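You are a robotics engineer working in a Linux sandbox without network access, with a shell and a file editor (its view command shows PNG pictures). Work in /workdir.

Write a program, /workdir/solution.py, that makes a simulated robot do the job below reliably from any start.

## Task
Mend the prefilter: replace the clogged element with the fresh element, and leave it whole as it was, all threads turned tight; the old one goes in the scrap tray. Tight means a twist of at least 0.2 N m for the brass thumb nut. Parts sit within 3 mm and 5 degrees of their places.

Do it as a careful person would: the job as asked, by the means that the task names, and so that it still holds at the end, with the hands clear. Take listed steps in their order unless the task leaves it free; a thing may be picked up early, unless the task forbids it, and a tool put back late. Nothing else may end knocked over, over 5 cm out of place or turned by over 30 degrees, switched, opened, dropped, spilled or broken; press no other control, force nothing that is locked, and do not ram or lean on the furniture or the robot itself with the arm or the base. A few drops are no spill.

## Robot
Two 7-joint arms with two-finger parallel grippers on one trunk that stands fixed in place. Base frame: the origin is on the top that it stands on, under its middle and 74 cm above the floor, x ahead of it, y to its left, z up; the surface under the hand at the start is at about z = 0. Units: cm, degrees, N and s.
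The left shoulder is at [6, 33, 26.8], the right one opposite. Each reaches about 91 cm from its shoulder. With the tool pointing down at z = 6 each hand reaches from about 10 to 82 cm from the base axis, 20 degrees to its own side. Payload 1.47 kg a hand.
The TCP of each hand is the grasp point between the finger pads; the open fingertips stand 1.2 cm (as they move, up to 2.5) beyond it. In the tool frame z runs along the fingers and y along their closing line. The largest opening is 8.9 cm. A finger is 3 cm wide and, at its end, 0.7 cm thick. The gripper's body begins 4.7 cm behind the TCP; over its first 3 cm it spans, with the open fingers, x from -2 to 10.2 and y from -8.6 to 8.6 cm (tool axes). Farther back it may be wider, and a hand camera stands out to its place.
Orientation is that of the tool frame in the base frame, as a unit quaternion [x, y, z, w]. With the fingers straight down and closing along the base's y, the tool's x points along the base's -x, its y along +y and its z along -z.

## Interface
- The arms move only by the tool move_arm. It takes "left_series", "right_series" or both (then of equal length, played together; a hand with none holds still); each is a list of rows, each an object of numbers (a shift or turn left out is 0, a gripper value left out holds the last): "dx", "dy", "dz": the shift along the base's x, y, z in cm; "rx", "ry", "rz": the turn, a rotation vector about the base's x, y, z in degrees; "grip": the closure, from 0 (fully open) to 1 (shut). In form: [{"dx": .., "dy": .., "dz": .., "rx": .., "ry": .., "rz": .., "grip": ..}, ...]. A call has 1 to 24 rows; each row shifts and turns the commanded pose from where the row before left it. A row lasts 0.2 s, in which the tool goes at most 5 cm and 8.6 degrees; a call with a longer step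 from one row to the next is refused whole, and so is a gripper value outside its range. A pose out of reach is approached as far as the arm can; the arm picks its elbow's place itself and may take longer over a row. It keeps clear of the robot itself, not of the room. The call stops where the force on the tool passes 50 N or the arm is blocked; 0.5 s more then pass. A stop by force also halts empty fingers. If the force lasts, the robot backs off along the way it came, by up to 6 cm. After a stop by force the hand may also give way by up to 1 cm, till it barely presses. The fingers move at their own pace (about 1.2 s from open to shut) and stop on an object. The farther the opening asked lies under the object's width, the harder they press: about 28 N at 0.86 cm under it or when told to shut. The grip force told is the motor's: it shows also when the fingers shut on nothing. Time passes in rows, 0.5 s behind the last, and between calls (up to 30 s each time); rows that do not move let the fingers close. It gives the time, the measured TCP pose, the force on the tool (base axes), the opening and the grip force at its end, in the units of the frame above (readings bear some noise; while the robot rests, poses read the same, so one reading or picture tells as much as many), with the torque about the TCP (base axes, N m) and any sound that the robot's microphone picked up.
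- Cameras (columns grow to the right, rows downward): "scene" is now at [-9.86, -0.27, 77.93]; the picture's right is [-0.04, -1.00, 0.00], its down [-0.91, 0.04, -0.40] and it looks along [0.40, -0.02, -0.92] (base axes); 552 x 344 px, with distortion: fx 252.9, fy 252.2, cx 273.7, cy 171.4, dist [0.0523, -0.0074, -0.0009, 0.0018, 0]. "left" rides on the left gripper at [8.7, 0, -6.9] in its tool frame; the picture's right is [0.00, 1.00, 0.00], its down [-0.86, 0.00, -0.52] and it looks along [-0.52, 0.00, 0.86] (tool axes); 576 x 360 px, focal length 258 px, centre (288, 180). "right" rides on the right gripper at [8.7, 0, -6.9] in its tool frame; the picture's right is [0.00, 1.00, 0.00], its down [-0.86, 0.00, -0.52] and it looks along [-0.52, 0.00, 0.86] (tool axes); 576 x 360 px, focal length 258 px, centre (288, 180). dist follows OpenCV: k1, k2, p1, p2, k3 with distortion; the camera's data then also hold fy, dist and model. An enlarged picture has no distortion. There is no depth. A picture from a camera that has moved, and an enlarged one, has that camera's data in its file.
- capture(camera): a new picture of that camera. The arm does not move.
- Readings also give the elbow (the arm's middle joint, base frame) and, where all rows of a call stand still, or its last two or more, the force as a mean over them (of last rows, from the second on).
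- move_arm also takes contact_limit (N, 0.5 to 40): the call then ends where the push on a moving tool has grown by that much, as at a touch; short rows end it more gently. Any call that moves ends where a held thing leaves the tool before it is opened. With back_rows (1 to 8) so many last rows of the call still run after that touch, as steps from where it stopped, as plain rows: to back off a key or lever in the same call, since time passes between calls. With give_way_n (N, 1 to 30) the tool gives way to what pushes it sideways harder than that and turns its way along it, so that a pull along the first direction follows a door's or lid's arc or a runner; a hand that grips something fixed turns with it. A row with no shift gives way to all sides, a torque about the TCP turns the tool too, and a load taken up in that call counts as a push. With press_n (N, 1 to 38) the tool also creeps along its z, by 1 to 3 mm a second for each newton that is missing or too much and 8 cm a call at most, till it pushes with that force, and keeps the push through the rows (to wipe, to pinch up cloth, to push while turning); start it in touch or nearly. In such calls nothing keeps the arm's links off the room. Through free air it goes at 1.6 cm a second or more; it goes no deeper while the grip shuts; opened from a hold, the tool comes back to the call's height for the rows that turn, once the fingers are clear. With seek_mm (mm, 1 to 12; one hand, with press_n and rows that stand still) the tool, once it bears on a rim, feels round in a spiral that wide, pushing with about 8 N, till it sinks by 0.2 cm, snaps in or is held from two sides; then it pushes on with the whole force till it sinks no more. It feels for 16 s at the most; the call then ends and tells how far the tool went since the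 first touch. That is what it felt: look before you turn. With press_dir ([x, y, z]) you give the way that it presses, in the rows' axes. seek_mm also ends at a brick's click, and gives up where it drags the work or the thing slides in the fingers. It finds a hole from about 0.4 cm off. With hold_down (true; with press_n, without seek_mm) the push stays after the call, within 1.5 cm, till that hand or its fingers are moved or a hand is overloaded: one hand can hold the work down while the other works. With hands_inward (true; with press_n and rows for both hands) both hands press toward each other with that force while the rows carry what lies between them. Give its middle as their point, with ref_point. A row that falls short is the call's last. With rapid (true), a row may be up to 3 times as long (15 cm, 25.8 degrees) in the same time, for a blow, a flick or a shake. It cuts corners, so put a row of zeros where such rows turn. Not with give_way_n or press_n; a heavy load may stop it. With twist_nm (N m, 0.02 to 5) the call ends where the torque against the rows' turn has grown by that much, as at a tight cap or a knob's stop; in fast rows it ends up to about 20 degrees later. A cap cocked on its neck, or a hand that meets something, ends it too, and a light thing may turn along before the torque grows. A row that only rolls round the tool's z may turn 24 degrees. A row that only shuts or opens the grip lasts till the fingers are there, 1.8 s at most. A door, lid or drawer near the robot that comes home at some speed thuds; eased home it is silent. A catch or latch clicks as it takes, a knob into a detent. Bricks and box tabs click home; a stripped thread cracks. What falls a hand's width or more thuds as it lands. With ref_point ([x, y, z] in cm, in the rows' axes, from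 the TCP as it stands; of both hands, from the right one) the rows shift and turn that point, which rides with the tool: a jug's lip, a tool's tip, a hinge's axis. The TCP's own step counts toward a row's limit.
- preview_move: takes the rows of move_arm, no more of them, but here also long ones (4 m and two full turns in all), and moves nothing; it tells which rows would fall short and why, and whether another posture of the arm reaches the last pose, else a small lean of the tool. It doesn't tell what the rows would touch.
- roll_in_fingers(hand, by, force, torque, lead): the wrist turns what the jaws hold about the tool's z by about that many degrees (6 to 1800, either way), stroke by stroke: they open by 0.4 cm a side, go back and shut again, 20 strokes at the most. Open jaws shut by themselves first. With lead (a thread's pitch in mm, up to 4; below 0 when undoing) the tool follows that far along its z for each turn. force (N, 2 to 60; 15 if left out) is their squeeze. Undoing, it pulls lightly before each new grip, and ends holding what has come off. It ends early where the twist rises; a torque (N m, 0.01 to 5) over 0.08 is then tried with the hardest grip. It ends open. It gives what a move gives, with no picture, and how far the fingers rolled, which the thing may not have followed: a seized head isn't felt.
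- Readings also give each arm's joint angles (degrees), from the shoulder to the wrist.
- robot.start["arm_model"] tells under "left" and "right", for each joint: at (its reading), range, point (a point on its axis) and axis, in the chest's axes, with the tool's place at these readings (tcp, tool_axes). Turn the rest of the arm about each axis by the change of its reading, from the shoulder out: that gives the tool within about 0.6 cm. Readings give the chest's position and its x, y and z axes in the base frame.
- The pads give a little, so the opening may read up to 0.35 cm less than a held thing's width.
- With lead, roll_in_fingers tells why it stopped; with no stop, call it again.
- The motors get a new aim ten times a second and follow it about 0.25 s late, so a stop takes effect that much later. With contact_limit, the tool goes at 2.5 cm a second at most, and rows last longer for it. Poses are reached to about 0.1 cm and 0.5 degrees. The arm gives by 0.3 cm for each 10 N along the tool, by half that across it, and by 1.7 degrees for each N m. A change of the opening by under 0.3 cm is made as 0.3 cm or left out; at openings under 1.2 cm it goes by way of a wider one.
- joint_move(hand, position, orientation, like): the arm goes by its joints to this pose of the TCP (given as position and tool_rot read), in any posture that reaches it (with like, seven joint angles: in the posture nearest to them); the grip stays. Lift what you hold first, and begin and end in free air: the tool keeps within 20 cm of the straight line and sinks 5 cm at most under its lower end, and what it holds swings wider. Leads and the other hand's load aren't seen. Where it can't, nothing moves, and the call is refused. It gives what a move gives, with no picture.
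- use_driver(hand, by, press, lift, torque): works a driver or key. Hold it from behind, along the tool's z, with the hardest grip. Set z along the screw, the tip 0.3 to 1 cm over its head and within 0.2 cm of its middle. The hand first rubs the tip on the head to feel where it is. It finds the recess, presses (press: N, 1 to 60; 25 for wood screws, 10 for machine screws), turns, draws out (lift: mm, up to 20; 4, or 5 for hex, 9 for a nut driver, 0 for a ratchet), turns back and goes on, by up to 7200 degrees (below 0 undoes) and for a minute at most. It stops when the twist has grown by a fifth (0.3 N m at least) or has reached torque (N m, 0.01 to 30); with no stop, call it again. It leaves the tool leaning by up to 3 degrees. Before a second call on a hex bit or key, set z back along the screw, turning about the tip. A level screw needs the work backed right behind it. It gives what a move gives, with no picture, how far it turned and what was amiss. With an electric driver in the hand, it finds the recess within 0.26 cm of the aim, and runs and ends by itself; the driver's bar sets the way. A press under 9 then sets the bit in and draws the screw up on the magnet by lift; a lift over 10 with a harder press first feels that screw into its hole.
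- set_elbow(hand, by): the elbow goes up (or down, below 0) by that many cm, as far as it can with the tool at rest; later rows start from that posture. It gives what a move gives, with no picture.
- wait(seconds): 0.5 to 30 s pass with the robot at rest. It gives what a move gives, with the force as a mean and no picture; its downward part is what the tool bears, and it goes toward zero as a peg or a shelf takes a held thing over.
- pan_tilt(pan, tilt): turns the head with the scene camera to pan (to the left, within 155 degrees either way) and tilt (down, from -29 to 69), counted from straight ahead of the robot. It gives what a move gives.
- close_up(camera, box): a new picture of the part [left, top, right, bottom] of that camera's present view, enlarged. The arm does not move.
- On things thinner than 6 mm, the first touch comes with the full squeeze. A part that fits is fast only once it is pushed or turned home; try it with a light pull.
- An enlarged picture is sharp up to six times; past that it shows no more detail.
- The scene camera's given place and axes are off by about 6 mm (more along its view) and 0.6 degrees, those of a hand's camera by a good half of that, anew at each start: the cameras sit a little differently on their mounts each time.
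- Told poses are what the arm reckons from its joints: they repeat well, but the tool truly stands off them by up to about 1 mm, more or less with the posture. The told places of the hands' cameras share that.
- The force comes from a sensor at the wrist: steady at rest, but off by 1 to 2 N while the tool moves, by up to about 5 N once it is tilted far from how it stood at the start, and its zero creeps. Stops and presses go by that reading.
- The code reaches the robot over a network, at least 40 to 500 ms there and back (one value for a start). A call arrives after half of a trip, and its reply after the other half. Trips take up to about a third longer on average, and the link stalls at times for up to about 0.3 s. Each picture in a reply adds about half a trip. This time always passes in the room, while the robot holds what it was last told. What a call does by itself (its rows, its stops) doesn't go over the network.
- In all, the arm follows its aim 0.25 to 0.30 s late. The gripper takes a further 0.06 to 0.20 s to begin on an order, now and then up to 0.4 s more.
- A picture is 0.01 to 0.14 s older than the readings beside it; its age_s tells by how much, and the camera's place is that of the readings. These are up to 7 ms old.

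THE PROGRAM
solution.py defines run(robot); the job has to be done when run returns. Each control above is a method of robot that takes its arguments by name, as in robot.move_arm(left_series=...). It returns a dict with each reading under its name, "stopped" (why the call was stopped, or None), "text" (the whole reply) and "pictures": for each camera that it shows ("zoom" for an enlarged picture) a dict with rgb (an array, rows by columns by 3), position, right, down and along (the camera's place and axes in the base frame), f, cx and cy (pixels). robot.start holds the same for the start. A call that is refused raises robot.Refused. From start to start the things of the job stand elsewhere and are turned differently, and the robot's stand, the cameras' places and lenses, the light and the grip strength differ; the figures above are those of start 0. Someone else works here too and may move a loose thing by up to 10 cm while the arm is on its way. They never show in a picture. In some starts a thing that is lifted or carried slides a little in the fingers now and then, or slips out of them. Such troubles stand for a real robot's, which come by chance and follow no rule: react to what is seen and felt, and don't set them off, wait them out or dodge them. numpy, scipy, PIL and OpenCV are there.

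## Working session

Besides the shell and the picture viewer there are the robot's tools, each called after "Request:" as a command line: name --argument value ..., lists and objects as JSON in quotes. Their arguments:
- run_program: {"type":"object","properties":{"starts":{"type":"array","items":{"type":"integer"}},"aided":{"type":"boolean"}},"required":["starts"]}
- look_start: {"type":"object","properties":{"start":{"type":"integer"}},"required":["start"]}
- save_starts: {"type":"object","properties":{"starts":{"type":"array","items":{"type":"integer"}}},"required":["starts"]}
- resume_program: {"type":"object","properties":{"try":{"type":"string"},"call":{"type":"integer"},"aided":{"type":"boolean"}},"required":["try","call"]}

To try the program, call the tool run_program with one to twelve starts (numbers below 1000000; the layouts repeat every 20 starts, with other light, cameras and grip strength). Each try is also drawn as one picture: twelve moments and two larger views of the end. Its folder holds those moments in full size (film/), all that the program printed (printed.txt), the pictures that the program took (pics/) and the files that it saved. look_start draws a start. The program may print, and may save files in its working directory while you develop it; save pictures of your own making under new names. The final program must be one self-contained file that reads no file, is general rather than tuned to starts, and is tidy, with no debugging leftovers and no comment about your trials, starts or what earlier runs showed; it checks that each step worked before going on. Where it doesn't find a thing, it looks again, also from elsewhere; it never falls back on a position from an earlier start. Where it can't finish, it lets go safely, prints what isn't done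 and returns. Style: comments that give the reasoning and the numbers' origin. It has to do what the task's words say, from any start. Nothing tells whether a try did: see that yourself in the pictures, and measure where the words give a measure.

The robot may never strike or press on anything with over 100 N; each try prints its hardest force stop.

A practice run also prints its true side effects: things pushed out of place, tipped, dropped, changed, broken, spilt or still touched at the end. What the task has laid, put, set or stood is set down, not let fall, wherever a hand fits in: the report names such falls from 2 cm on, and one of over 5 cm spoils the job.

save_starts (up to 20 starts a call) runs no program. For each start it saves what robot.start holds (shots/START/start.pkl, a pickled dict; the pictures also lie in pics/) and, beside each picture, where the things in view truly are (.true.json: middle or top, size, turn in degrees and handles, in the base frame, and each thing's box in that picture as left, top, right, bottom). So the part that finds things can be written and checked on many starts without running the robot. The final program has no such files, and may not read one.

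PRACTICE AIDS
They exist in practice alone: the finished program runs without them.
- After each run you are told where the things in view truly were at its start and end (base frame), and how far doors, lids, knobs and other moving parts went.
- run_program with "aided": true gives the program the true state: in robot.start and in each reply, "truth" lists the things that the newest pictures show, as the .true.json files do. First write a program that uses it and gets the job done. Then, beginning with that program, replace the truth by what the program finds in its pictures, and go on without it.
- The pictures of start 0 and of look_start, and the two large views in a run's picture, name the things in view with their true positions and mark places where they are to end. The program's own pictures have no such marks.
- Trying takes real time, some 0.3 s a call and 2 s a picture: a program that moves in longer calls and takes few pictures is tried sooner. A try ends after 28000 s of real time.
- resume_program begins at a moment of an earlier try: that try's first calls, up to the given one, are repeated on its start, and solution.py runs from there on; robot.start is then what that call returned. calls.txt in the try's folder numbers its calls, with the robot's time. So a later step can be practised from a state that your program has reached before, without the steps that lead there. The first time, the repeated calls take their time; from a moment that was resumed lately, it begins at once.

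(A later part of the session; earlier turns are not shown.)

```bash
cd /workdir; python3 sm.py 030
```

```text
== 030_start10 1735 3940.5 Not done: fit the fresh element; fit the cover; fit the first nut; fit
||p | 
  117 DROP(26,26,14) ex.00!(26,26,0.9,t0) ex.77t90 g p | G 
  182 DROP(35,6,30) ex.52!(33,17,8.0,t185) ex.49!(38,17,11.5,t178) ex.72t180 g p | G 
  244 DROP(30,7,24) ex.00!(30,7,2.5,t0) ex.73!(34,17,6.5,t0) g 
  276 DROP(33,17,20) ex.70!(33,17,6.5,t0) g p ex.71!(24,-4,2.9,t0) | ex.80!(11,10,2.6,t1) g pL ex.81!(13,10,2.7,t0) g pL ex.81!(13,10,2.7,t0) g pL ex.81!(13,10,2.5,t0) g ex.67!(17,11,2.7,t16) ex.81!(17,11,2.5,t0) G [469 the fingers missed the fresh element] ex.00!(17,11,2.5,t0) ex.82!(14,6,2.5,t0) g pL ex.82!(14,3,2.6,t0) G 
  549 DROP(34,17,16) ex.54!(34,17,6.6,t-1) ex.55!(34,17,6.5,t0) ex.55!(33,17,6.5,t0) ex.42!(40,-15,2.9,t6) ex.40!(38,22,3.0,t3) g p ex.78!(27,26,2.6,t0) G 
  650 DROP(34,17,16) ex.52!(34,17,6.6,t0) ex.54!(34,17,6.7,t0) ex.54!(34,17,6.7,t0) ex.46!(40,-15,3.2,t6) ex.00!(24,7,2.5,t0) ex.57!(34,17,6.6,t0) ex.54!(34,17,6.7,t0) g ex.65!(29,23,1.6,t87) ex.65!(29,23,1.4,t89) [751 something is in the hand's way] <755 right hand out of reach, approached as far as the arm can: row 5> ex.65!(29,23,1.5,t87) g p ex.75!(11,11,1.5,t89) g pL ex.75!(13,10,1.5,t88) g pL ex.75!(13,11,1.5,t90) g pL ex.75!(13,10,1.5,t89) g pL [912 the fresh element does not stand up] ex.74!(13,11,1.5,t89) g pL ex.75!(13,10,1.5,t89) g pL ex.75!(13,10,1.5,t89) g pL ex.74!(13,10,1.7,t87) g pL ex.74!(13,10,1.4,t90) g pL [1077 the fresh element does not stand up] ex.75!(13,10,1.4,t90) g pL ex.76!(13,11,1.5,t88) g pL ex.75!(13,10,1.6,t88) g pL ex.75!(13,10,1.5,t87) g pL ex.75!(13,10,1.5,t88) g pL [1242 the fresh element does not stand up] ex.74!(13,11,1.5,t90) g pL ex.75!(13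,10,1.5,t88) g pL ex.76!(13,10,1.5,t87) g pL ex.75!(13,10,1.4,t90) g pL ex.75!(13,10,1.5,t89) g pL [1406 the fresh element does not stand up] ex.74!(13,11,1.5,t90) g pL ex.74!(13,10,1.5,t90) g pL ex.74!(13,11,1.5,t90) g pL ex.74!(13,10,1.4,t90) g pL ex.74!(13,11,1.5,t90) g pL [1571 the fresh element does not stand up] ex.75!(13,10,1.5,t90) g pL ex.75!(13,10,1.4,t89) g pL ex.75!(13,11,1.5,t90) g pL ex.75!(13,10,1.5,t90) g pL ex.75!(13,10,1.4,t89) g pL [1735 the fresh element does not stand up]
== 030_start12  275  488.3 Not done: take the second nut off; take the cover off; put the clogged
||p | 
  116 DROP(30,18,18) ex.00!(30,18,0.9,t0) ex.00!(13,1,1.1,t50) ex.00!(28,13,11.7,t90) [167 the second nut is not in sight] ex.00!(30,18,0.9,t0) ex.00!(13,1,1.1,t50) ex.21!(29,10,12.8,t50) [221 the second nut is not in sight] ex.00!(30,18,0.9,t0) ex.00!(13,1,1.1,t50) ex.00!(28,13,11.7,t90) [275 the second nut is not in sight]
== 030_start15 1615 3555.8 Not done: fit the cover; fit the first nut; fit the second nut; tighte
||
  72 DROP(24,8,18) ex.22!(28,6,3.1,t85) ex.00!(30,7,0.9,t0) ex.00!(14,7,0.9,t0) ex.00!(17,14,1.1,t50) ex.76t180 g p | 
  178 DROP(28,16,18) ex.00!(28,16,0.9,t0) ex.64t90 g pL | G p | G 
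  266 DROP(16,-11,23) ex.00!(16,-11,2.5,t0) ex.75t89 g p ex.74t89 | ex.74 G i ex.65 | ex.78 G 
  376 DROP(34,-21,23) ex.00!(34,-21,3.7,t0) ex.45!(26,12,12.4,t185) ex.48!(24,7,7.8,t180) ex.43!(26,8,11.3,t182) ex.49!(31,-37,2.5,t87) ex.49!(31,-37,2.4,t87) ex.47!(38,-30,2.6,t85) ex.49!(36,-32,2.5,t87) ex.44!(27,12,10.4,t187) ex.48!(21,2,11.6,t182) ex.41!(26,11,8.8,t180) ex.51!(24,8,7.7,t180) ex.45!(26,8,11.9,t180) ex.42!(26,11,10.3,t185) ex.41!(22,8,12.3,t91) exL.00!(2,-20,2.4,t90) exL.35!(0,-26,2.8,t90) [548 something is in the fingers' way] ex.43!(20,6,7.7,t180) ex.46!(20,8,7.9,t181) ex.45!(27,7,14.2,t178) ex.49!(23,6,7.7,t180) ex.44!(27,11,9.9,t180) ex.44!(21,8,7.7,t177) ex.47!(22,10,7.7,t182) ex.47!(21,9,7.8,t182) ex.48!(23,7,8.1,t175) ex.47!(28,7,13.9,t180) ex.47!(20,8,7.7,t180) ex.45!(22,7,7.8,t180) ex.48!(24,8,7.7,t180) ex.45!(23,8,7.7,t180) ex.48!(23,8,7.8,t180) ex.43!(24,7,8.0,t170) ex.46!(23,7,7.9,t173) ex.44!(20,6,7.8,t180) ex.45!(21,9,8.1,t178) ex.46!(21,9,7.7,t182) ex.51!(24,7,8.0,t180) ex.45!(27,11,9.8,t178) ex.47!(21,5,11.0,t182) ex.45!(22,6,9.4,t175) [737 something is in the fingers' way] ex.45!(27,11,10.8,t178) ex.50!(23,8,7.8,t179) ex.47!(20,8,7.8,t184) ex.47!(20,9,7.8,t182) ex.49!(24,6,7.7,t180) ex.44!(22,7,8.2,t181) ex.47!(22,10,8.0,t181) ex.45!(24,11,12.7,t183) ex.42!(26,8,6.2,t95) ex.47!(22,7,7.7,t180) ex.45!(26,7,11.4,t178) ex.45!(20,4,9.7,t180) ex.50!(24,8,7.7,t180) ex.46!(26,7,11.8,t177) ex.00!(33,-23,3.7,t0) ex.46!(21,5,12.4,t180) ex.46!(21,6,12.8,t182) ex.44!(20,6,8.0,t179) ex.50!(24,7,7.7,t180) ex.45!(27,12,11.3,t181) ex.46!(20,6,10.8,t182) ex.44!(25,10,13.2,t178) [923 something is in the fingers' way] ex.46!(26,8,12.0,t180) ex.48!(24,8,7.7,t180) ex.44!(20,6,7.9,t179) ex.49!(24,7,7.8,t179) ex.45!(26,8,12.1,t178) ex.46!(22,7,7.8,t178) ex.44!(20,6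,7.8,t181) ex.42!(26,11,10.2,t185) ex.47!(24,8,5.5,t88) ex.44!(21,9,9.0,t180) ex.46!(24,8,4.9,t88) ex.45!(26,8,11.9,t180) ex.48!(23,8,7.7,t180) ex.45!(26,8,11.8,t180) ex.48!(24,8,7.7,t180) ex.46!(26,8,11.9,t180) ex.44!(26,9,11.8,t180) ex.45!(22,10,7.9,t180) ex.44!(20,6,7.7,t180) ex.49!(24,7,7.7,t180) ex.44!(26,8,11.4,t182) ex.47!(23,4,12.6,t180) ex.46!(23,7,7.7,t180) [1099 the cover is not in sight] ex.45!(20,6,7.7,t180) ex.43!(27,7,14.5,t178) ex.49!(23,6,7.7,t180) ex.46!(27,11,11.2,t175) ex.44!(26,9,12.6,t177) ex.49!(21,10,7.7,t182) ex.46!(27,8,13.9,t179) ex.48!(23,7,7.9,t175) ex.44!(20,6,7.8,t181) ex.48!(23,7,8.2,t177) ex.44!(20,6,7.8,t179) ex.49!(23,8,7.7,t180) ex.45!(27,11,11.4,t180) ex.45!(26,9,14.4,t182) ex.47!(23,10,7.9,t182) ex.46!(22,7,7.8,t183) ex.45!(20,6,8.0,t179) ex.47!(20,8,7.8,t180) ex.46!(22,7,8.0,t182) ex.52!(24,7,7.8,t183) ex.46!(27,11,11.5,t178) ex.46!(20,6,8.2,t178) ex.47!(20,8,7.7,t180) [1277 something is in the fingers' way] ex.44!(26,7,10.7,t180) ex.48!(24,7,7.7,t180) ex.44!(26,7,11.0,t178) ex.42!(26,11,10.9,t184) ex.47!(22,10,8.1,t182) ex.44!(25,10,12.6,t185) ex.47!(23,8,8.0,t178) ex.45!(26,7,11.7,t179) ex.48!(20,8,10.0,t182) ex.47!(20,8,7.7,t180) ex.47!(25,9,10.8,t91) ex.46!(23,10,7.9,t181) ex.48!(24,10,7.8,t185) ex.46!(23,8,7.7,t181) ex.24!(37,-26,3.9,t-1) ex.44!(26,11,10.8,t181) ex.47!(25,9,13.4,t180) ex.46!(27,8,11.8,t180) ex.50!(24,7,7.7,t180) ex.44!(26,8,11.5,t179) ex.47!(22,7,13.4,t180) ex.43!(20,6,7.7,t180) [1454 the cover is not in sight] ex.44!(26,8,11.7,t182) ex.44!(20,6,7.9,t179) ex.48!(24,6,7.7,t180) ex.44!(20,6,7.7,t180) ex.46!(23,8,7.7,t179) ex.45!(26,8,11.9,t178) ex.45!(22,7,7.9,t178) ex.49!(23,7,8.0,t172) ex.44!(20,6,7.7,t180) ex.46!(23,8,7.7,t180) ex.45!(22,9,7.7,t179) ex.48!(24,8,7.7,t180) ex.45!(26,8,11.8,t180) ex.46!(24,8,7.7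,t180) ex.45!(26,8,11.8,t178) ex.44!(23,7,7.7,t180) ex.42!(23,6,12.7,t180) ex.49!(24,7,7.7,t180) ex.44!(21,9,8.3,t180) ex.45!(21,4,8.3,t183) ex.41!(22,6,8.8,t179) [1615 the cover is not in sight]
== 030_start3 1361 2571.0 Not done: fit the cover; fit the first nut; fit the second nut; tighte
||p | p | G 
  136 DROP(26,10,24) ex.63 g p | G 
  173 DROP(17,-12,20) ex.72 g 
  193 DROP(19,-8,22) ex.72t66 g p ex.73t89 | ex.77 G i i ex.63 | ex.73 G 
  302 DROP(30,25,24) ex.22!(25,24,3.9,t192) ex.48!(26,11,8.7,t178) ex.50!(27,11,7.7,t180) ex.49!(27,11,7.8,t182) ex.44!(23,9,8.0,t178) ex.49!(27,11,7.8,t178) ex.50!(27,11,7.8,t178) ex.44!(14,23,2.3,t90) ex.42!(28,12,13.8,t181) ex.45!(22,4,6.5,t180) ex.47!(27,11,7.7,t180) ex.50!(27,11,8.2,t180) ex.47!(29,13,9.1,t179) ex.47!(25,11,7.7,t180) ex.00!(30,-23,2.4,t90) ex.00!(32,-21,3.7,t0) ex.50!(14,24,2.7,t97) ex.51t90 <466 the right forearm leant on something, up to 32 N | hardest press> [466 stopped in row 3 (right hand): the arm was blocked (] <467 hardest press of base, trunk or arm so far: 226 N> <469 hardest press of base, trunk or arm so far: 226 N> <470 hardest press of base, trunk or arm so far: 226 N> <471 e hardest press of base, trunk or arm so far: 226 N> <473 hardest press of base, trunk or arm so far: 226 N> <477 hardest press of base, trunk or arm so far: 226 N> ex.21!(26,25,3.9,t192) <482 hardest press of base, trunk or arm so far: 226 N> <483 hardest press of base, trunk or arm so far: 226 N> <484 hardest press of base, trunk or arm so far: 226 N> <485 e hardest press of base, trunk or arm so far: 226 N> <493 hardest press of base, trunk or arm so far: 226 N> <496 hardest press of base, trunk or arm so far: 226 N> ex.49!(25,10,8.3,t182) <499 hardest press of base, trunk or arm so far: 226 N> <502 hardest press of base, trunk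 or arm so far: 226 N> ex.50!(26,11,8.6,t182) <505 hardest press of base, trunk or arm so far: 226 N> <508 hardest press of base, trunk or arm so far: 226 N> ex.48!(26,10,7.7,t179) <511 hardest press of base, trunk or arm so far: 226 N> <514 hardest press of base, trunk or arm so far: 226 N> <517 hardest press of base, trunk or arm so far: 226 N> ex.47!(27,13,7.8,t180) <520 hardest press of base, trunk or arm so far: 226 N> <523 hardest press of base, trunk or arm so far: 226 N> ex.47!(27,13,7.8,t177) <526 hardest press of base, trunk or arm so far: 226 N> <529 hardest press of base, trunk or arm so far: 226 N> ex.45!(26,6,8.7,t178) <532 hardest press of base, trunk or arm so far: 226 N> <535 hardest press of base, trunk or arm so far: 226 N> ex.50!(30,13,11.5,t180) <538 hardest press of base, trunk or arm so far: 226 N> <539 hardest press of base, trunk or arm so far: 226 N> <540 e hardest press of base, trunk or arm so far: 226 N> <543 hardest press of base, trunk or arm so far: 226 N> <546 hardest press of base, trunk or arm so far: 226 N> ex.47!(26,11,8.1,t180) <549 hardest press of base, trunk or arm so far: 226 N> <552 hardest press of base, trunk or arm so far: 226 N> ex.50!(27,11,7.7,t180) <555 hardest press of base, trunk or arm so far: 226 N> <558 hardest press of base, trunk or arm so far: 226 N> ex.49!(26,14,10.9,t180) <561 hardest press of base, trunk or arm so far: 226 N> <564 hardest press of base, trunk or arm so far: 226 N> ex.45!(26,10,7.9,t173) <567 hardest press of base, trunk or arm so far: 226 N> <571 hardest press of base, trunk or arm so far: 226 N> <574 hardest press of base, trunk or arm so far: 226 N> ex.41!(24,9,7.8,t180) <577 hardest press of base, trunk or arm so far: 226 N> <580 hardest press of base, trunk or arm so far: 226 N> ex.46!(23,5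,7.9,t180) <583 hardest press of base, trunk or arm so far: 226 N> <586 hardest press of base, trunk or arm so far: 226 N> ex.49!(25,10,8.1,t178) <589 hardest press of base, trunk or arm so far: 226 N> <590 hardest press of base, trunk or arm so far: 226 N> <593 hardest press of base, trunk or arm so far: 226 N> <594 hardest press of base, trunk or arm so far: 226 N> <597 hardest press of base, trunk or arm so far: 226 N> ex.00!(32,-23,3.7,t0) <601 hardest press of base, trunk or arm so far: 226 N> <605 hardest press of base, trunk or arm so far: 226 N> <606 hardest press of base, trunk or arm so far: 226 N> ex.00!(35,-23,2.4,t90) <609 hardest press of base, trunk or arm so far: 226 N> <612 hardest press of base, trunk or arm so far: 226 N> <615 hardest press of base, trunk or arm so far: 226 N> ex.56!(14,24,2.7,t95) [649 the place is out of reach] <650 hardest press of base, trunk or arm so far: 226 N> <652 hardest press of base, trunk or arm so far: 226 N> <653 hardest press of base, trunk or arm so far: 226 N> <654 e hardest press of base, trunk or arm so far: 226 N> <656 hardest press of base, trunk or arm so far: 226 N> <662 hardest press of base, trunk or arm so far: 226 N> <663 hardest press of base, trunk or arm so far: 226 N> <664 hardest press of base, trunk or arm so far: 226 N> ex.47!(14,24,2.2,t90) <667 hardest press of base, trunk or arm so far: 226 N> <668 hardest press of base, trunk or arm so far: 226 N> <669 e hardest press of base, trunk or arm so far: 226 N> <677 hardest press of base, trunk or arm so far: 226 N> <680 hardest press of base, trunk or arm so far: 226 N> ex.46!(25,10,8.2,t179) <683 hardest press of base, trunk or arm so far: 226 N> <686 hardest press of base, trunk or arm so far: 226 N> ex.46!(25,10,8.2,t180) <689 hardest press of base,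 trunk or arm so far: 226 N> <692 hardest press of base, trunk or arm so far: 226 N> ex.47!(31,15,9.5,t188) <695 hardest press of base, trunk or arm so far: 226 N> <699 hardest press of base, trunk or arm so far: 226 N> ex.53!(21,7,12.1,t91) <702 hardest press of base, trunk or arm so far: 226 N> <705 hardest press of base, trunk or arm so far: 226 N> <708 hardest press of base, trunk or arm so far: 226 N> ex.48!(30,14,9.3,t180) <711 hardest press of base, trunk or arm so far: 226 N> <714 hardest press of base, trunk or arm so far: 226 N> ex.48!(27,11,7.7,t180) <717 hardest press of base, trunk or arm so far: 226 N> <720 hardest press of base, trunk or arm so far: 226 N> ex.46!(27,14,8.1,t180) <723 hardest press of base, trunk or arm so far: 226 N> <724 hardest press of base, trunk or arm so far: 226 N> <725 e hardest press of base, trunk or arm so far: 226 N> <726 e hardest press of base, trunk or arm so far: 226 N> <727 e hardest press of base, trunk or arm so far: 226 N> <729 hardest press of base, trunk or arm so far: 226 N> <731 hardest press of base, trunk or arm so far: 226 N> <732 hardest press of base, trunk or arm so far: 226 N> <733 hardest press of base, trunk or arm so far: 226 N> <734 hardest press of base, trunk or arm so far: 226 N> g [734 the fingers missed the cover] <735 hardest press of base, trunk or arm so far: 226 N> <736 hardest press of base, trunk or arm so far: 226 N> <738 hardest press of base, trunk or arm so far: 226 N> <739 hardest press of base, trunk or arm so far: 226 N> <740 e hardest press of base, trunk or arm so far: 226 N> <741 e hardest press of base, trunk or arm so far: 226 N> <743 hardest press of base, trunk or arm so far: 226 N> <746 hardest press of base, trunk or arm so far: 226 N> ex.45!(22,8,10.1,t182) <749 hardest press of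 base, trunk or arm so far: 226 N> <750 hardest press of base, trunk or arm so far: 226 N> <751 e hardest press of base, trunk or arm so far: 226 N> <759 hardest press of base, trunk or arm so far: 226 N> <762 hardest press of base, trunk or arm so far: 226 N> ex.48!(26,11,8.4,t178) <765 hardest press of base, trunk or arm so far: 226 N> <768 hardest press of base, trunk or arm so far: 226 N> ex.49!(26,11,8.5,t180) <771 hardest press of base, trunk or arm so far: 226 N> <774 hardest press of base, trunk or arm so far: 226 N> ex.51!(27,11,7.7,t180) <777 hardest press of base, trunk or arm so far: 226 N> <780 hardest press of base, trunk or arm so far: 226 N> <783 hardest press of base, trunk or arm so far: 226 N> ex.44!(23,9,8.0,t180) <786 hardest press of base, trunk or arm so far: 226 N> <789 hardest press of base, trunk or arm so far: 226 N> ex.46!(23,8,10.3,t180) <792 hardest press of base, trunk or arm so far: 226 N> <795 hardest press of base, trunk or arm so far: 226 N> ex.47!(25,10,9.0,t178) <798 hardest press of base, trunk or arm so far: 226 N> <799 hardest press of base, trunk or arm so far: 226 N> <800 e hardest press of base, trunk or arm so far: 226 N> <803 hardest press of base, trunk or arm so far: 226 N> <806 hardest press of base, trunk or arm so far: 226 N> ex.46!(27,11,7.7,t180) <809 hardest press of base, trunk or arm so far: 226 N> <812 hardest press of base, trunk or arm so far: 226 N> ex.50!(27,11,8.0,t179) <815 hardest press of base, trunk or arm so far: 226 N> <818 hardest press of base, trunk or arm so far: 226 N> ex.49!(26,11,7.8,t180) <822 hardest press of base, trunk or arm so far: 226 N> <825 hardest press of base, trunk or arm so far: 226 N> ex.50!(27,11,7.9,t178) <828 hardest press of base, trunk or arm so far: 226 N> <831 hardest press of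 base, trunk or arm so far: 226 N> <834 hardest press of base, trunk or arm so far: 226 N> ex.50!(27,11,7.7,t180) <837 hardest press of base, trunk or arm so far: 226 N> <840 hardest press of base, trunk or arm so far: 226 N> ex.45!(24,9,7.7,t180) <843 hardest press of base, trunk or arm so far: 226 N> <846 hardest press of base, trunk or arm so far: 226 N> ex.45!(27,13,8.4,t182) <849 hardest press of base, trunk or arm so far: 226 N> <852 hardest press of base, trunk or arm so far: 226 N> ex.48!(26,11,7.7,t180) <855 hardest press of base, trunk or arm so far: 226 N> <856 hardest press of base, trunk or arm so far: 226 N> <859 hardest press of base, trunk or arm so far: 226 N> <862 hardest press of base, trunk or arm so far: 226 N> ex.00!(30,-22,3.7,t0) <866 hardest press of base, trunk or arm so far: 226 N> <869 hardest press of base, trunk or arm so far: 226 N> ex.00!(33,-23,2.4,t90) <873 hardest press of base, trunk or arm so far: 226 N> <877 hardest press of base, trunk or arm so far: 226 N> <880 hardest press of base, trunk or arm so far: 226 N> ex.55!(14,24,2.5,t92) [914 the place is out of reach] <915 hardest press of base, trunk or arm so far: 226 N> <917 hardest press of base, trunk or arm so far: 226 N> <918 hardest press of base, trunk or arm so far: 226 N> <919 e hardest press of base, trunk or arm so far: 226 N> <921 hardest press of base, trunk or arm so far: 226 N> <925 hardest press of base, trunk or arm so far: 226 N> ex.55!(14,24,2.7,t97) <928 hardest press of base, trunk or arm so far: 226 N> <929 hardest press of base, trunk or arm so far: 226 N> <930 e hardest press of base, trunk or arm so far: 226 N> <938 hardest press of base, trunk or arm so far: 226 N> <941 hardest press of base, trunk or arm so far: 226 N> ex.48!(25,10,8.2,t180) <944 hardest press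 of base, trunk or arm so far: 226 N> <947 hardest press of base, trunk or arm so far: 226 N> ex.50!(26,11,8.8,t180) <950 hardest press of base, trunk or arm so far: 226 N> <953 hardest press of base, trunk or arm so far: 226 N> ex.49!(27,11,7.9,t178) <956 hardest press of base, trunk or arm so far: 226 N> <959 hardest press of base, trunk or arm so far: 226 N> <962 hardest press of base, trunk or arm so far: 226 N> ex.44!(25,10,9.2,t180) [995 the place is out of reach] <996 hardest press of base, trunk or arm so far: 226 N> <998 hardest press of base, trunk or arm so far: 226 N> <999 hardest press of base, trunk or arm so far: 226 N> <1000 e hardest press of base, trunk or arm so far: 226 N> <1002 hardest press of base, trunk or arm so far: 226 N> <1006 hardest press of base, trunk or arm so far: 226 N> ex.52!(14,24,2.9,t100) <1010 hardest press of base, trunk or arm so far: 226 N> <1011 hardest press of base, trunk or arm so far: 226 N> <1012 e hardest press of base, trunk or arm so far: 226 N> <1020 hardest press of base, trunk or arm so far: 226 N> <1023 hardest press of base, trunk or arm so far: 226 N> ex.47!(25,10,7.8,t180) <1026 hardest press of base, trunk or arm so far: 226 N> <1029 hardest press of base, trunk or arm so far: 226 N> ex.46!(30,15,9.5,t180) <1032 hardest press of base, trunk or arm so far: 226 N> <1035 hardest press of base, trunk or arm so far: 226 N> ex.46!(31,15,9.5,t180) <1038 hardest press of base, trunk or arm so far: 226 N> <1041 hardest press of base, trunk or arm so far: 226 N> ex.48!(27,14,7.8,t184) <1044 hardest press of base, trunk or arm so far: 226 N> <1047 hardest press of base, trunk or arm so far: 226 N> <1050 hardest press of base, trunk or arm so far: 226 N> ex.48!(29,13,9.0,t180) <1053 hardest press of base, trunk or arm so far: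 226 N> <1056 hardest press of base, trunk or arm so far: 226 N> ex.48!(27,11,7.7,t180) <1059 hardest press of base, trunk or arm so far: 226 N> <1062 hardest press of base, trunk or arm so far: 226 N> ex.47!(29,12,7.8,t180) <1065 hardest press of base, trunk or arm so far: 226 N> <1068 hardest press of base, trunk or arm so far: 226 N> ex.45!(26,13,7.8,t180) <1071 hardest press of base, trunk or arm so far: 226 N> <1072 hardest press of base, trunk or arm so far: 226 N> <1073 e hardest press of base, trunk or arm so far: 226 N> <1076 hardest press of base, trunk or arm so far: 226 N> <1079 hardest press of base, trunk or arm so far: 226 N> ex.49!(23,11,10.6,t180) <1082 hardest press of base, trunk or arm so far: 226 N> <1085 hardest press of base, trunk or arm so far: 226 N> ex.39!(26,5,5.4,t92) <1088 hardest press of base, trunk or arm so far: 226 N> <1091 hardest press of base, trunk or arm so far: 226 N> ex.47!(31,15,9.8,t180) <1094 hardest press of base, trunk or arm so far: 226 N> <1098 hardest press of base, trunk or arm so far: 226 N> ex.52!(27,11,7.7,t180) <1101 hardest press of base, trunk or arm so far: 226 N> <1105 hardest press of base, trunk or arm so far: 226 N> <1108 hardest press of base, trunk or arm so far: 226 N> ex.45!(25,10,7.7,t180) <1111 hardest press of base, trunk or arm so far: 226 N> <1114 hardest press of base, trunk or arm so far: 226 N> ex.45!(26,10,9.6,t174) <1117 hardest press of base, trunk or arm so far: 226 N> <1120 hardest press of base, trunk or arm so far: 226 N> ex.49!(27,11,7.8,t182) <1123 hardest press of base, trunk or arm so far: 226 N> <1126 hardest press of base, trunk or arm so far: 226 N> <1129 hardest press of base, trunk or arm so far: 226 N> <1136 hardest press of base, trunk or arm so far: 226 N> ex.61t90 <1155 hardest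 press of base, trunk or arm so far: 226 N> <1156 hardest press of base, trunk or arm so far: 226 N> <1157 hardest press of base, trunk or arm so far: 226 N> <1158 hardest press of base, trunk or arm so far: 226 N> <1159 hardest press of base, trunk or arm so far: 226 N> g <1160 hardest press of base, trunk or arm so far: 226 N> <1162 hardest press of base, trunk or arm so far: 226 N> <1163 hardest press of base, trunk or arm so far: 226 N> 
  1163 DROP(29,26,18) <1164 hardest press of base, trunk or arm so far: 226 N> <1165 hardest press of base, trunk or arm so far: 226 N> <1166 hardest press of base, trunk or arm so far: 226 N> <1167 hardest press of base, trunk or arm so far: 226 N> <1168 e hardest press of base, trunk or arm so far: 226 N> <1171 hardest press of base, trunk or arm so far: 226 N> <1172 hardest press of base, trunk or arm so far: 226 N> <1173 hardest press of base, trunk or arm so far: 226 N> <1174 e hardest press of base, trunk or arm so far: 226 N> <1176 hardest press of base, trunk or arm so far: 226 N> <1180 hardest press of base, trunk or arm so far: 226 N> ex.56t90 <1187 hardest press of base, trunk or arm so far: 226 N> <1188 hardest press of base, trunk or arm so far: 226 N> <1191 hardest press of base, trunk or arm so far: 226 N> ex.58t90 <1194 hardest press of base, trunk or arm so far: 226 N> <1195 hardest press of base, trunk or arm so far: 226 N> <1196 e hardest press of base, trunk or arm so far: 226 N> <1204 hardest press of base, trunk or arm so far: 226 N> <1207 hardest press of base, trunk or arm so far: 226 N> ex.50!(25,17,3.5,t95) <1210 hardest press of base, trunk or arm so far: 226 N> <1214 hardest press of base, trunk or arm so far: 226 N> ex.61!(23,19,2.3,t92) <1217 hardest press of base, trunk or arm so far: 226 N> <1218 hardest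 press of base, trunk or arm so far: 226 N> <1219 hardest press of base, trunk or arm so far: 226 N> <1220 hardest press of base, trunk or arm so far: 226 N> <1221 hardest press of base, trunk or arm so far: 226 N> <1222 hardest press of base, trunk or arm so far: 226 N> g [1222 the fingers missed the cover] <1223 hardest press of base, trunk or arm so far: 226 N> <1224 hardest press of base, trunk or arm so far: 226 N> <1225 hardest press of base, trunk or arm so far: 226 N> <1226 right hand out of reach, approached as far as the arm can: row 4> <1227 e hardest press of base, trunk or arm so far: 226 N> <1229 hardest press of base, trunk or arm so far: 226 N> <1230 hardest press of base, trunk or arm so far: 226 N> <1231 e hardest press of base, trunk or arm so far: 226 N> <1233 hardest press of base, trunk or arm so far: 226 N> <1236 hardest press of base, trunk or arm so far: 226 N> ex.60!(23,19,2.4,t95) <1239 hardest press of base, trunk or arm so far: 226 N> <1240 hardest press of base, trunk or arm so far: 226 N> <1241 e hardest press of base, trunk or arm so far: 226 N> <1249 hardest press of base, trunk or arm so far: 226 N> <1252 hardest press of base, trunk or arm so far: 226 N> ex.45!(25,11,10.0,t182) <1255 hardest press of base, trunk or arm so far: 226 N> <1256 hardest press of base, trunk or arm so far: 226 N> <1257 hardest press of base, trunk or arm so far: 226 N> <1258 hardest press of base, trunk or arm so far: 226 N> <1259 hardest press of base, trunk or arm so far: 226 N> <1260 hardest press of base, trunk or arm so far: 226 N> g [1260 the fingers missed the cover] <1261 hardest press of base, trunk or arm so far: 226 N> <1262 hardest press of base, trunk or arm so far: 226 N> <1263 hardest press of base, trunk or arm so far: 226 N> <1264 right hand out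 of reach, approached as far as the arm can: row 4> <1265 e hardest press of base, trunk or arm so far: 226 N> <1267 hardest press of base, trunk or arm so far: 226 N> <1268 hardest press of base, trunk or arm so far: 226 N> <1269 e hardest press of base, trunk or arm so far: 226 N> <1271 hardest press of base, trunk or arm so far: 226 N> <1274 hardest press of base, trunk or arm so far: 226 N> ex.62!(23,19,2.5,t95) <1278 hardest press of base, trunk or arm so far: 226 N> <1279 hardest press of base, trunk or arm so far: 226 N> <1280 hardest press of base, trunk or arm so far: 226 N> <1281 hardest press of base, trunk or arm so far: 226 N> <1282 hardest press of base, trunk or arm so far: 226 N> g [1282 the fingers missed the cover] <1283 hardest press of base, trunk or arm so far: 226 N> <1284 hardest press of base, trunk or arm so far: 226 N> <1286 hardest press of base, trunk or arm so far: 226 N> <1287 hardest press of base, trunk or arm so far: 226 N> <1288 e hardest press of base, trunk or arm so far: 226 N> <1290 hardest press of base, trunk or arm so far: 226 N> <1293 hardest press of base, trunk or arm so far: 226 N> ex.59!(23,19,2.2,t90) <1296 hardest press of base, trunk or arm so far: 226 N> <1297 hardest press of base, trunk or arm so far: 226 N> <1298 e hardest press of base, trunk or arm so far: 226 N> <1306 hardest press of base, trunk or arm so far: 226 N> <1309 hardest press of base, trunk or arm so far: 226 N> ex.48!(25,16,4.3,t97) <1312 hardest press of base, trunk or arm so far: 226 N> <1316 hardest press of base, trunk or arm so far: 226 N> ex.57!(24,18,2.4,t90) <1319 hardest press of base, trunk or arm so far: 226 N> <1320 hardest press of base, trunk or arm so far: 226 N> <1321 hardest press of base, trunk or arm so far: 226 N> <1322 hardest press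 of base, trunk or arm so far: 226 N> <1323 hardest press of base, trunk or arm so far: 226 N> <1324 hardest press of base, trunk or arm so far: 226 N> g [1324 the fingers missed the cover] <1325 hardest press of base, trunk or arm so far: 226 N> <1326 hardest press of base, trunk or arm so far: 226 N> <1327 hardest press of base, trunk or arm so far: 226 N> <1328 right hand out of reach, approached as far as the arm can: row 4> <1329 e hardest press of base, trunk or arm so far: 226 N> <1331 hardest press of base, trunk or arm so far: 226 N> <1332 hardest press of base, trunk or arm so far: 226 N> <1333 e hardest press of base, trunk or arm so far: 226 N> <1335 hardest press of base, trunk or arm so far: 226 N> <1338 hardest press of base, trunk or arm so far: 226 N> ex.62!(23,19,2.4,t93) <1341 hardest press of base, trunk or arm so far: 226 N> <1342 hardest press of base, trunk or arm so far: 226 N> <1343 e hardest press of base, trunk or arm so far: 226 N> <1344 e hardest press of base, trunk or arm so far: 226 N> <1345 e hardest press of base, trunk or arm so far: 226 N> <1347 hardest press of base, trunk or arm so far: 226 N> <1348 hardest press of base, trunk or arm so far: 226 N> <1349 hardest press of base, trunk or arm so far: 226 N> <1350 hardest press of base, trunk or arm so far: 226 N> <1351 hardest press of base, trunk or arm so far: 226 N> g [1351 the fingers missed the cover] <1352 hardest press of base, trunk or arm so far: 226 N> <1353 hardest press of base, trunk or arm so far: 226 N> <1354 hardest press of base, trunk or arm so far: 226 N> <1355 hardest press of base, trunk or arm so far: 226 N> <1356 e hardest press of base, trunk or arm so far: 226 N> <1358 hardest press of base, trunk or arm so far: 226 N> <1359 hardest press of base, trunk or arm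 so far: 226 N> <1360 e hardest press of base, trunk or arm so far: 226 N> <1361 e hardest press of base, trunk or arm so far: 226 N>
```

```bash
cd /workdir && ls && wc -l dev/*.py && cat build.sh && cat dev/a_head.py
```

```text
__pycache__
build.sh
dev
e1.py
ed.py
fl.sh
lg.sh
mont.py
old
ortho.py
pics
runs
shots
show.py
sm.py
solution.py
start0
t1.py
t10.py
t2.py
t3.py
t4.py
t5.py
t6.py
t7.py
t8.py
t9.py
tab.py
  178 dev/a_head.py
  181 dev/b_arm.py
  363 dev/c_see.py
  138 dev/d_table.py
  754 dev/e_job.py
   21 dev/inj.py
   16 dev/p1.py
   64 dev/p2.py
   21 dev/p3.py
   57 dev/z_debug.py
 1793 total
#!/bin/sh
cat dev/a_head.py dev/b_arm.py dev/c_see.py dev/d_table.py dev/e_job.py $1 dev/z_debug.py > solution.py; python3 -m py_compile solution.py
"""Replace the prefilter's clogged element with the fresh one.

Both thumb nuts come off, then the cover, then the clogged element, which goes into the scrap tray; the
fresh element, the cover and the nuts go on in the opposite order. Every place is measured with the cameras.
A part that was moved or has slipped away is searched for, stood up again if it fell over, and the step is
repeated. The right hand does the work; the left one only fetches what has rolled out of the right one's reach.

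Units are cm, degrees, N and N m, in the base frame. The hand's attitude is given as `phi`, the bearing of
its camera side (the fingers close across it), and `lean`, its turn about the closing line (camera side up).
"""
import contextlib
import copy
import functools
import itertools
import math
from typing import NamedTuple

import cv2
import numpy as np
from scipy.optimize import least_squares
from scipy.spatial import ConvexHull
from scipy.spatial.transform import Rotation

# ---------------------------------------------------------------- the robot's and the parts' dimensions

OPEN = 8.88                 # the opening that the open fingers read
FINGER_TIP = 2.45           # how far nearly shut fingertips stand beyond the TCP
FINGER_HALF_WIDTH = 1.5
CAMERA = (8.7, 0.0, -6.9)   # in the tool frame
SHOULDER = {"left": np.array([6.0, 33.0]), "right": np.array([6.0, -33.0])}
SHOULDER_HEIGHT = 26.8
WRIST_BACK = 24.7           # the wrist's bend lies this far behind the TCP
WRIST_OFFSET = 7.6          # and this far beside the tool's axis
WRIST_RANGE = 105.0         # rolled farther from outward than this, the arm starts to swing its elbow
STROKE = 161.0              # one swing of the wrist on a nut: seven rows of 23 degrees (24 are allowed)

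STUD_SPAN = 9.6
STUD_TOP = 12.8
PITCH = 0.1
HOLE_RADIUS = 0.34          # between that of the nut's bore and that of the cover's holes
SOCKET_FLOOR = 4.0          # the element and the cover's bowl both stand on it
BAR_TOP = 11.4              # the top of the fitted cover, where the nuts sit
NUT_TOP = 13.2
CRUISE = 17.3               # at this height of the TCP the fingertips pass 1.6 cm over the nuts
TRAY_HALF = np.array([6.5, 5.0])
TRAY_RIM = 2.2
TRAY_FLOOR = 0.4
LEAFLET_HALF = np.array([21.0, 9.65])   # the foot of the leaflet's stand
LEAFLET_TOP = 26.5
LEAFLET_LEAN = 15.3                     # the board rises from the foot's front edge, and ends this far back


class Trouble(Exception):
    """A step did not go as planned, and can be tried again."""


class OutOfReach(Trouble):
    """The arm cannot get to a place; nothing has moved."""


class Lost(Trouble):
    """A thing was searched for everywhere, in vain."""


def wrap(angle):
    return (angle + 180.0) % 360.0 - 180.0


def unit(angle):
    return np.array([math.cos(math.radians(angle)), math.sin(math.radians(angle))])


def axes(angle):
    """The level directions along and across a bearing, as rows."""
    return np.array([unit(angle), unit(angle + 90)])


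def bearing(vector):
    return math.degrees(math.atan2(vector[1], vector[0]))


def apart(a, b):
    return math.hypot(a[0] - b[0], a[1] - b[1])


def at(xy, z):
    return np.array([xy[0], xy[1], z], float)


def cheapest(options):
    """The items of (cost, item) pairs, by rising cost."""
    return [item for _, item in sorted(options, key=lambda option: option[0])]


def frame(pose):
    """The axes of a thing whose pose is (x, y, z of its middle, bearing of its tilt, tilt, roll)."""
    return Rotation.from_euler("zyz", pose[:2:-1], degrees=True).as_matrix()


class Part(NamedTuple):
    """A round piece of a thing between two heights on its axis; `half_length` draws it out along y."""
    radius: float
    low: float
    high: float
    colour: str
    soft: bool = False
    half_length: float = 0.0

    def rim(self, z, step):
        """Rows of point and tangent round the piece at the height z."""
        turn = np.linspace(0, 2 * np.pi, 2 * max(4, round(np.pi * self.radius / step)), endpoint=False) + 0.01
        x, y = np.cos(turn), np.sin(turn)
        rows = [np.c_[self.radius * x, self.radius * y + self.half_length * np.sign(y), z + 0 * x, -y, x, 0 * x]]
        rows += [[(side * self.radius, along, z, 0, 1, 0)] for side in (-1, 1)
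                 for along in np.arange(step / 2 - self.half_length, self.half_length, step)]
        return np.vstack(rows)

    def holds(self, points):
        across = np.hypot(points[..., 0], np.maximum(abs(points[..., 1]) - self.half_length, 0))
        return (across < self.radius - 0.03) & (points[..., 2] > self.low - 1e-3) & (points[..., 2] < self.high + 1e-3)


class Kind:
    """A kind of loose thing: its shape, how it can come to rest, and where it is gripped."""

    def __init__(self, parts, holes, rests, perches, above, waist, step):
        self.parts = parts
        self.rests = rests          # tilt: the height of its middle when it rests so
        self.perches = perches      # levels on the filter on which it can land
        self.above = above          # the TCP's height over its top in the grip from above
        self.waist = waist          # where on its axis it is gripped when it has fallen over
        self.step = step            # the spacing of the points on its edges
        self.head, self.body = parts[-1], max(parts, key=lambda p: p.high - p.low)
        self.height, self.round = self.head.high, not self.head.half_length
        self.size = max(math.hypot(p.radius + p.half_length, self.height / 2) for p in parts)
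        rims = {(p.radius, z): p.rim(z, step) for p in parts for z in (p.low, p.high)}
        bores = [Part(HOLE_RADIUS, z, z, "").rim(z, step) + [0, y, 0, 0, 0, 0] for y, z in holes]
        self.rims = np.vstack([*rims.values(), *bores])
        self.hulls = {p: np.vstack([p.rim(p.low, step), p.rim(p.high, step)])[:, :3] for p in parts}
        self.hull = np.vstack(list(self.hulls.values()))

    def placed(self, points, pose):
        return (np.asarray(points) - [0, 0, self.height / 2]) @ frame(pose).T + pose[:3]

    def contours(self, pose, eye):
        """Points on the edges that can be seen from `eye`, and the points 1 mm farther along them."""
        eye = (eye - pose[:3]) @ frame(pose) + [0, 0, self.height / 2]
        rows, away = [self.rims], math.hypot(eye[0], eye[1])
        for part, side in itertools.product(self.parts, (-1, 1)):
            if away > part.radius and not part.half_length:
                flank = part.radius * unit(bearing(eye) + side * math.degrees(math.acos(part.radius / away)))
                rows += [[(*flank, z, 0, 0, 1)] for z in np.arange(part.low + 0.15, part.high, self.step)]
        rows = np.vstack(rows)
        rays = eye - rows[:, :3]
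        rays /= np.linalg.norm(rays, axis=1, keepdims=True)
        probes = rows[:, None, :3] + rays[:, None] * np.geomspace(0.12, 7.0, 12)[:, None]
        rows = rows[~np.any([p.holds(probes).any(1) for p in self.parts if p.colour != "clear"], 0)]
        return self.placed(rows[:, :3], pose), self.placed(rows[:, :3] + 0.1 * rows[:, 3:], pose)


def element(colour):
    """A pleated cylinder with a blue foot ring. The pads take its upper 2.7 cm, well over the socket."""
    parts = [Part(1.6, 0.0, 0.6, "blue"), Part(1.6, 0.6, 4.6, colour, True), Part(1.58, 4.6, 5.0, colour, True)]
    return Kind(parts, [], {0: 2.5, 90: 1.6, 180: 2.5}, [SOCKET_FLOOR], above=-0.3, waist=2.8, step=0.45)


FRESH, CLOGGED = element("pale"), element("yellow")
# A knurled disc on a neck; it also rests at 50 degrees, on the edges of both. Gripped 0.95 cm over its
# top, the fingertips cover the disc and stay 0.3 cm over what the neck stands on.
NUT = Kind([Part(0.7, 0.0, 0.7, "yellow"), Part(1.29, 0.7, 1.8, "yellow")], [(0, 0.0), (0, 1.8)],
           {0: 0.9, 50: 1.1, 90: 1.3, 180: 0.9}, [BAR_TOP - 1.0], above=0.95, waist=1.25, step=0.3)
# A clear bowl under a flange and a bar with two holes. Gripped by the bar, the fingertips end at the flange;
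# gripped low on the bowl, the fingers stay clear of the bar.
COVER = Kind([Part(2.4, 0.0, 6.0, "clear", True), Part(2.4, 6.0, 6.3, "pale"), Part(1.4, 6.3, 7.4, "pale", False, 5.0)],
             [(y, z) for y in (-STUD_SPAN / 2, STUD_SPAN / 2) for z in (6.3, 7.4)],
             {0: 3.7, 90: 2.4, 180: 3.7}, [SOCKET_FLOOR, SOCKET_FLOOR + 2.5], above=1.3, waist=2.4, step=0.7)
```

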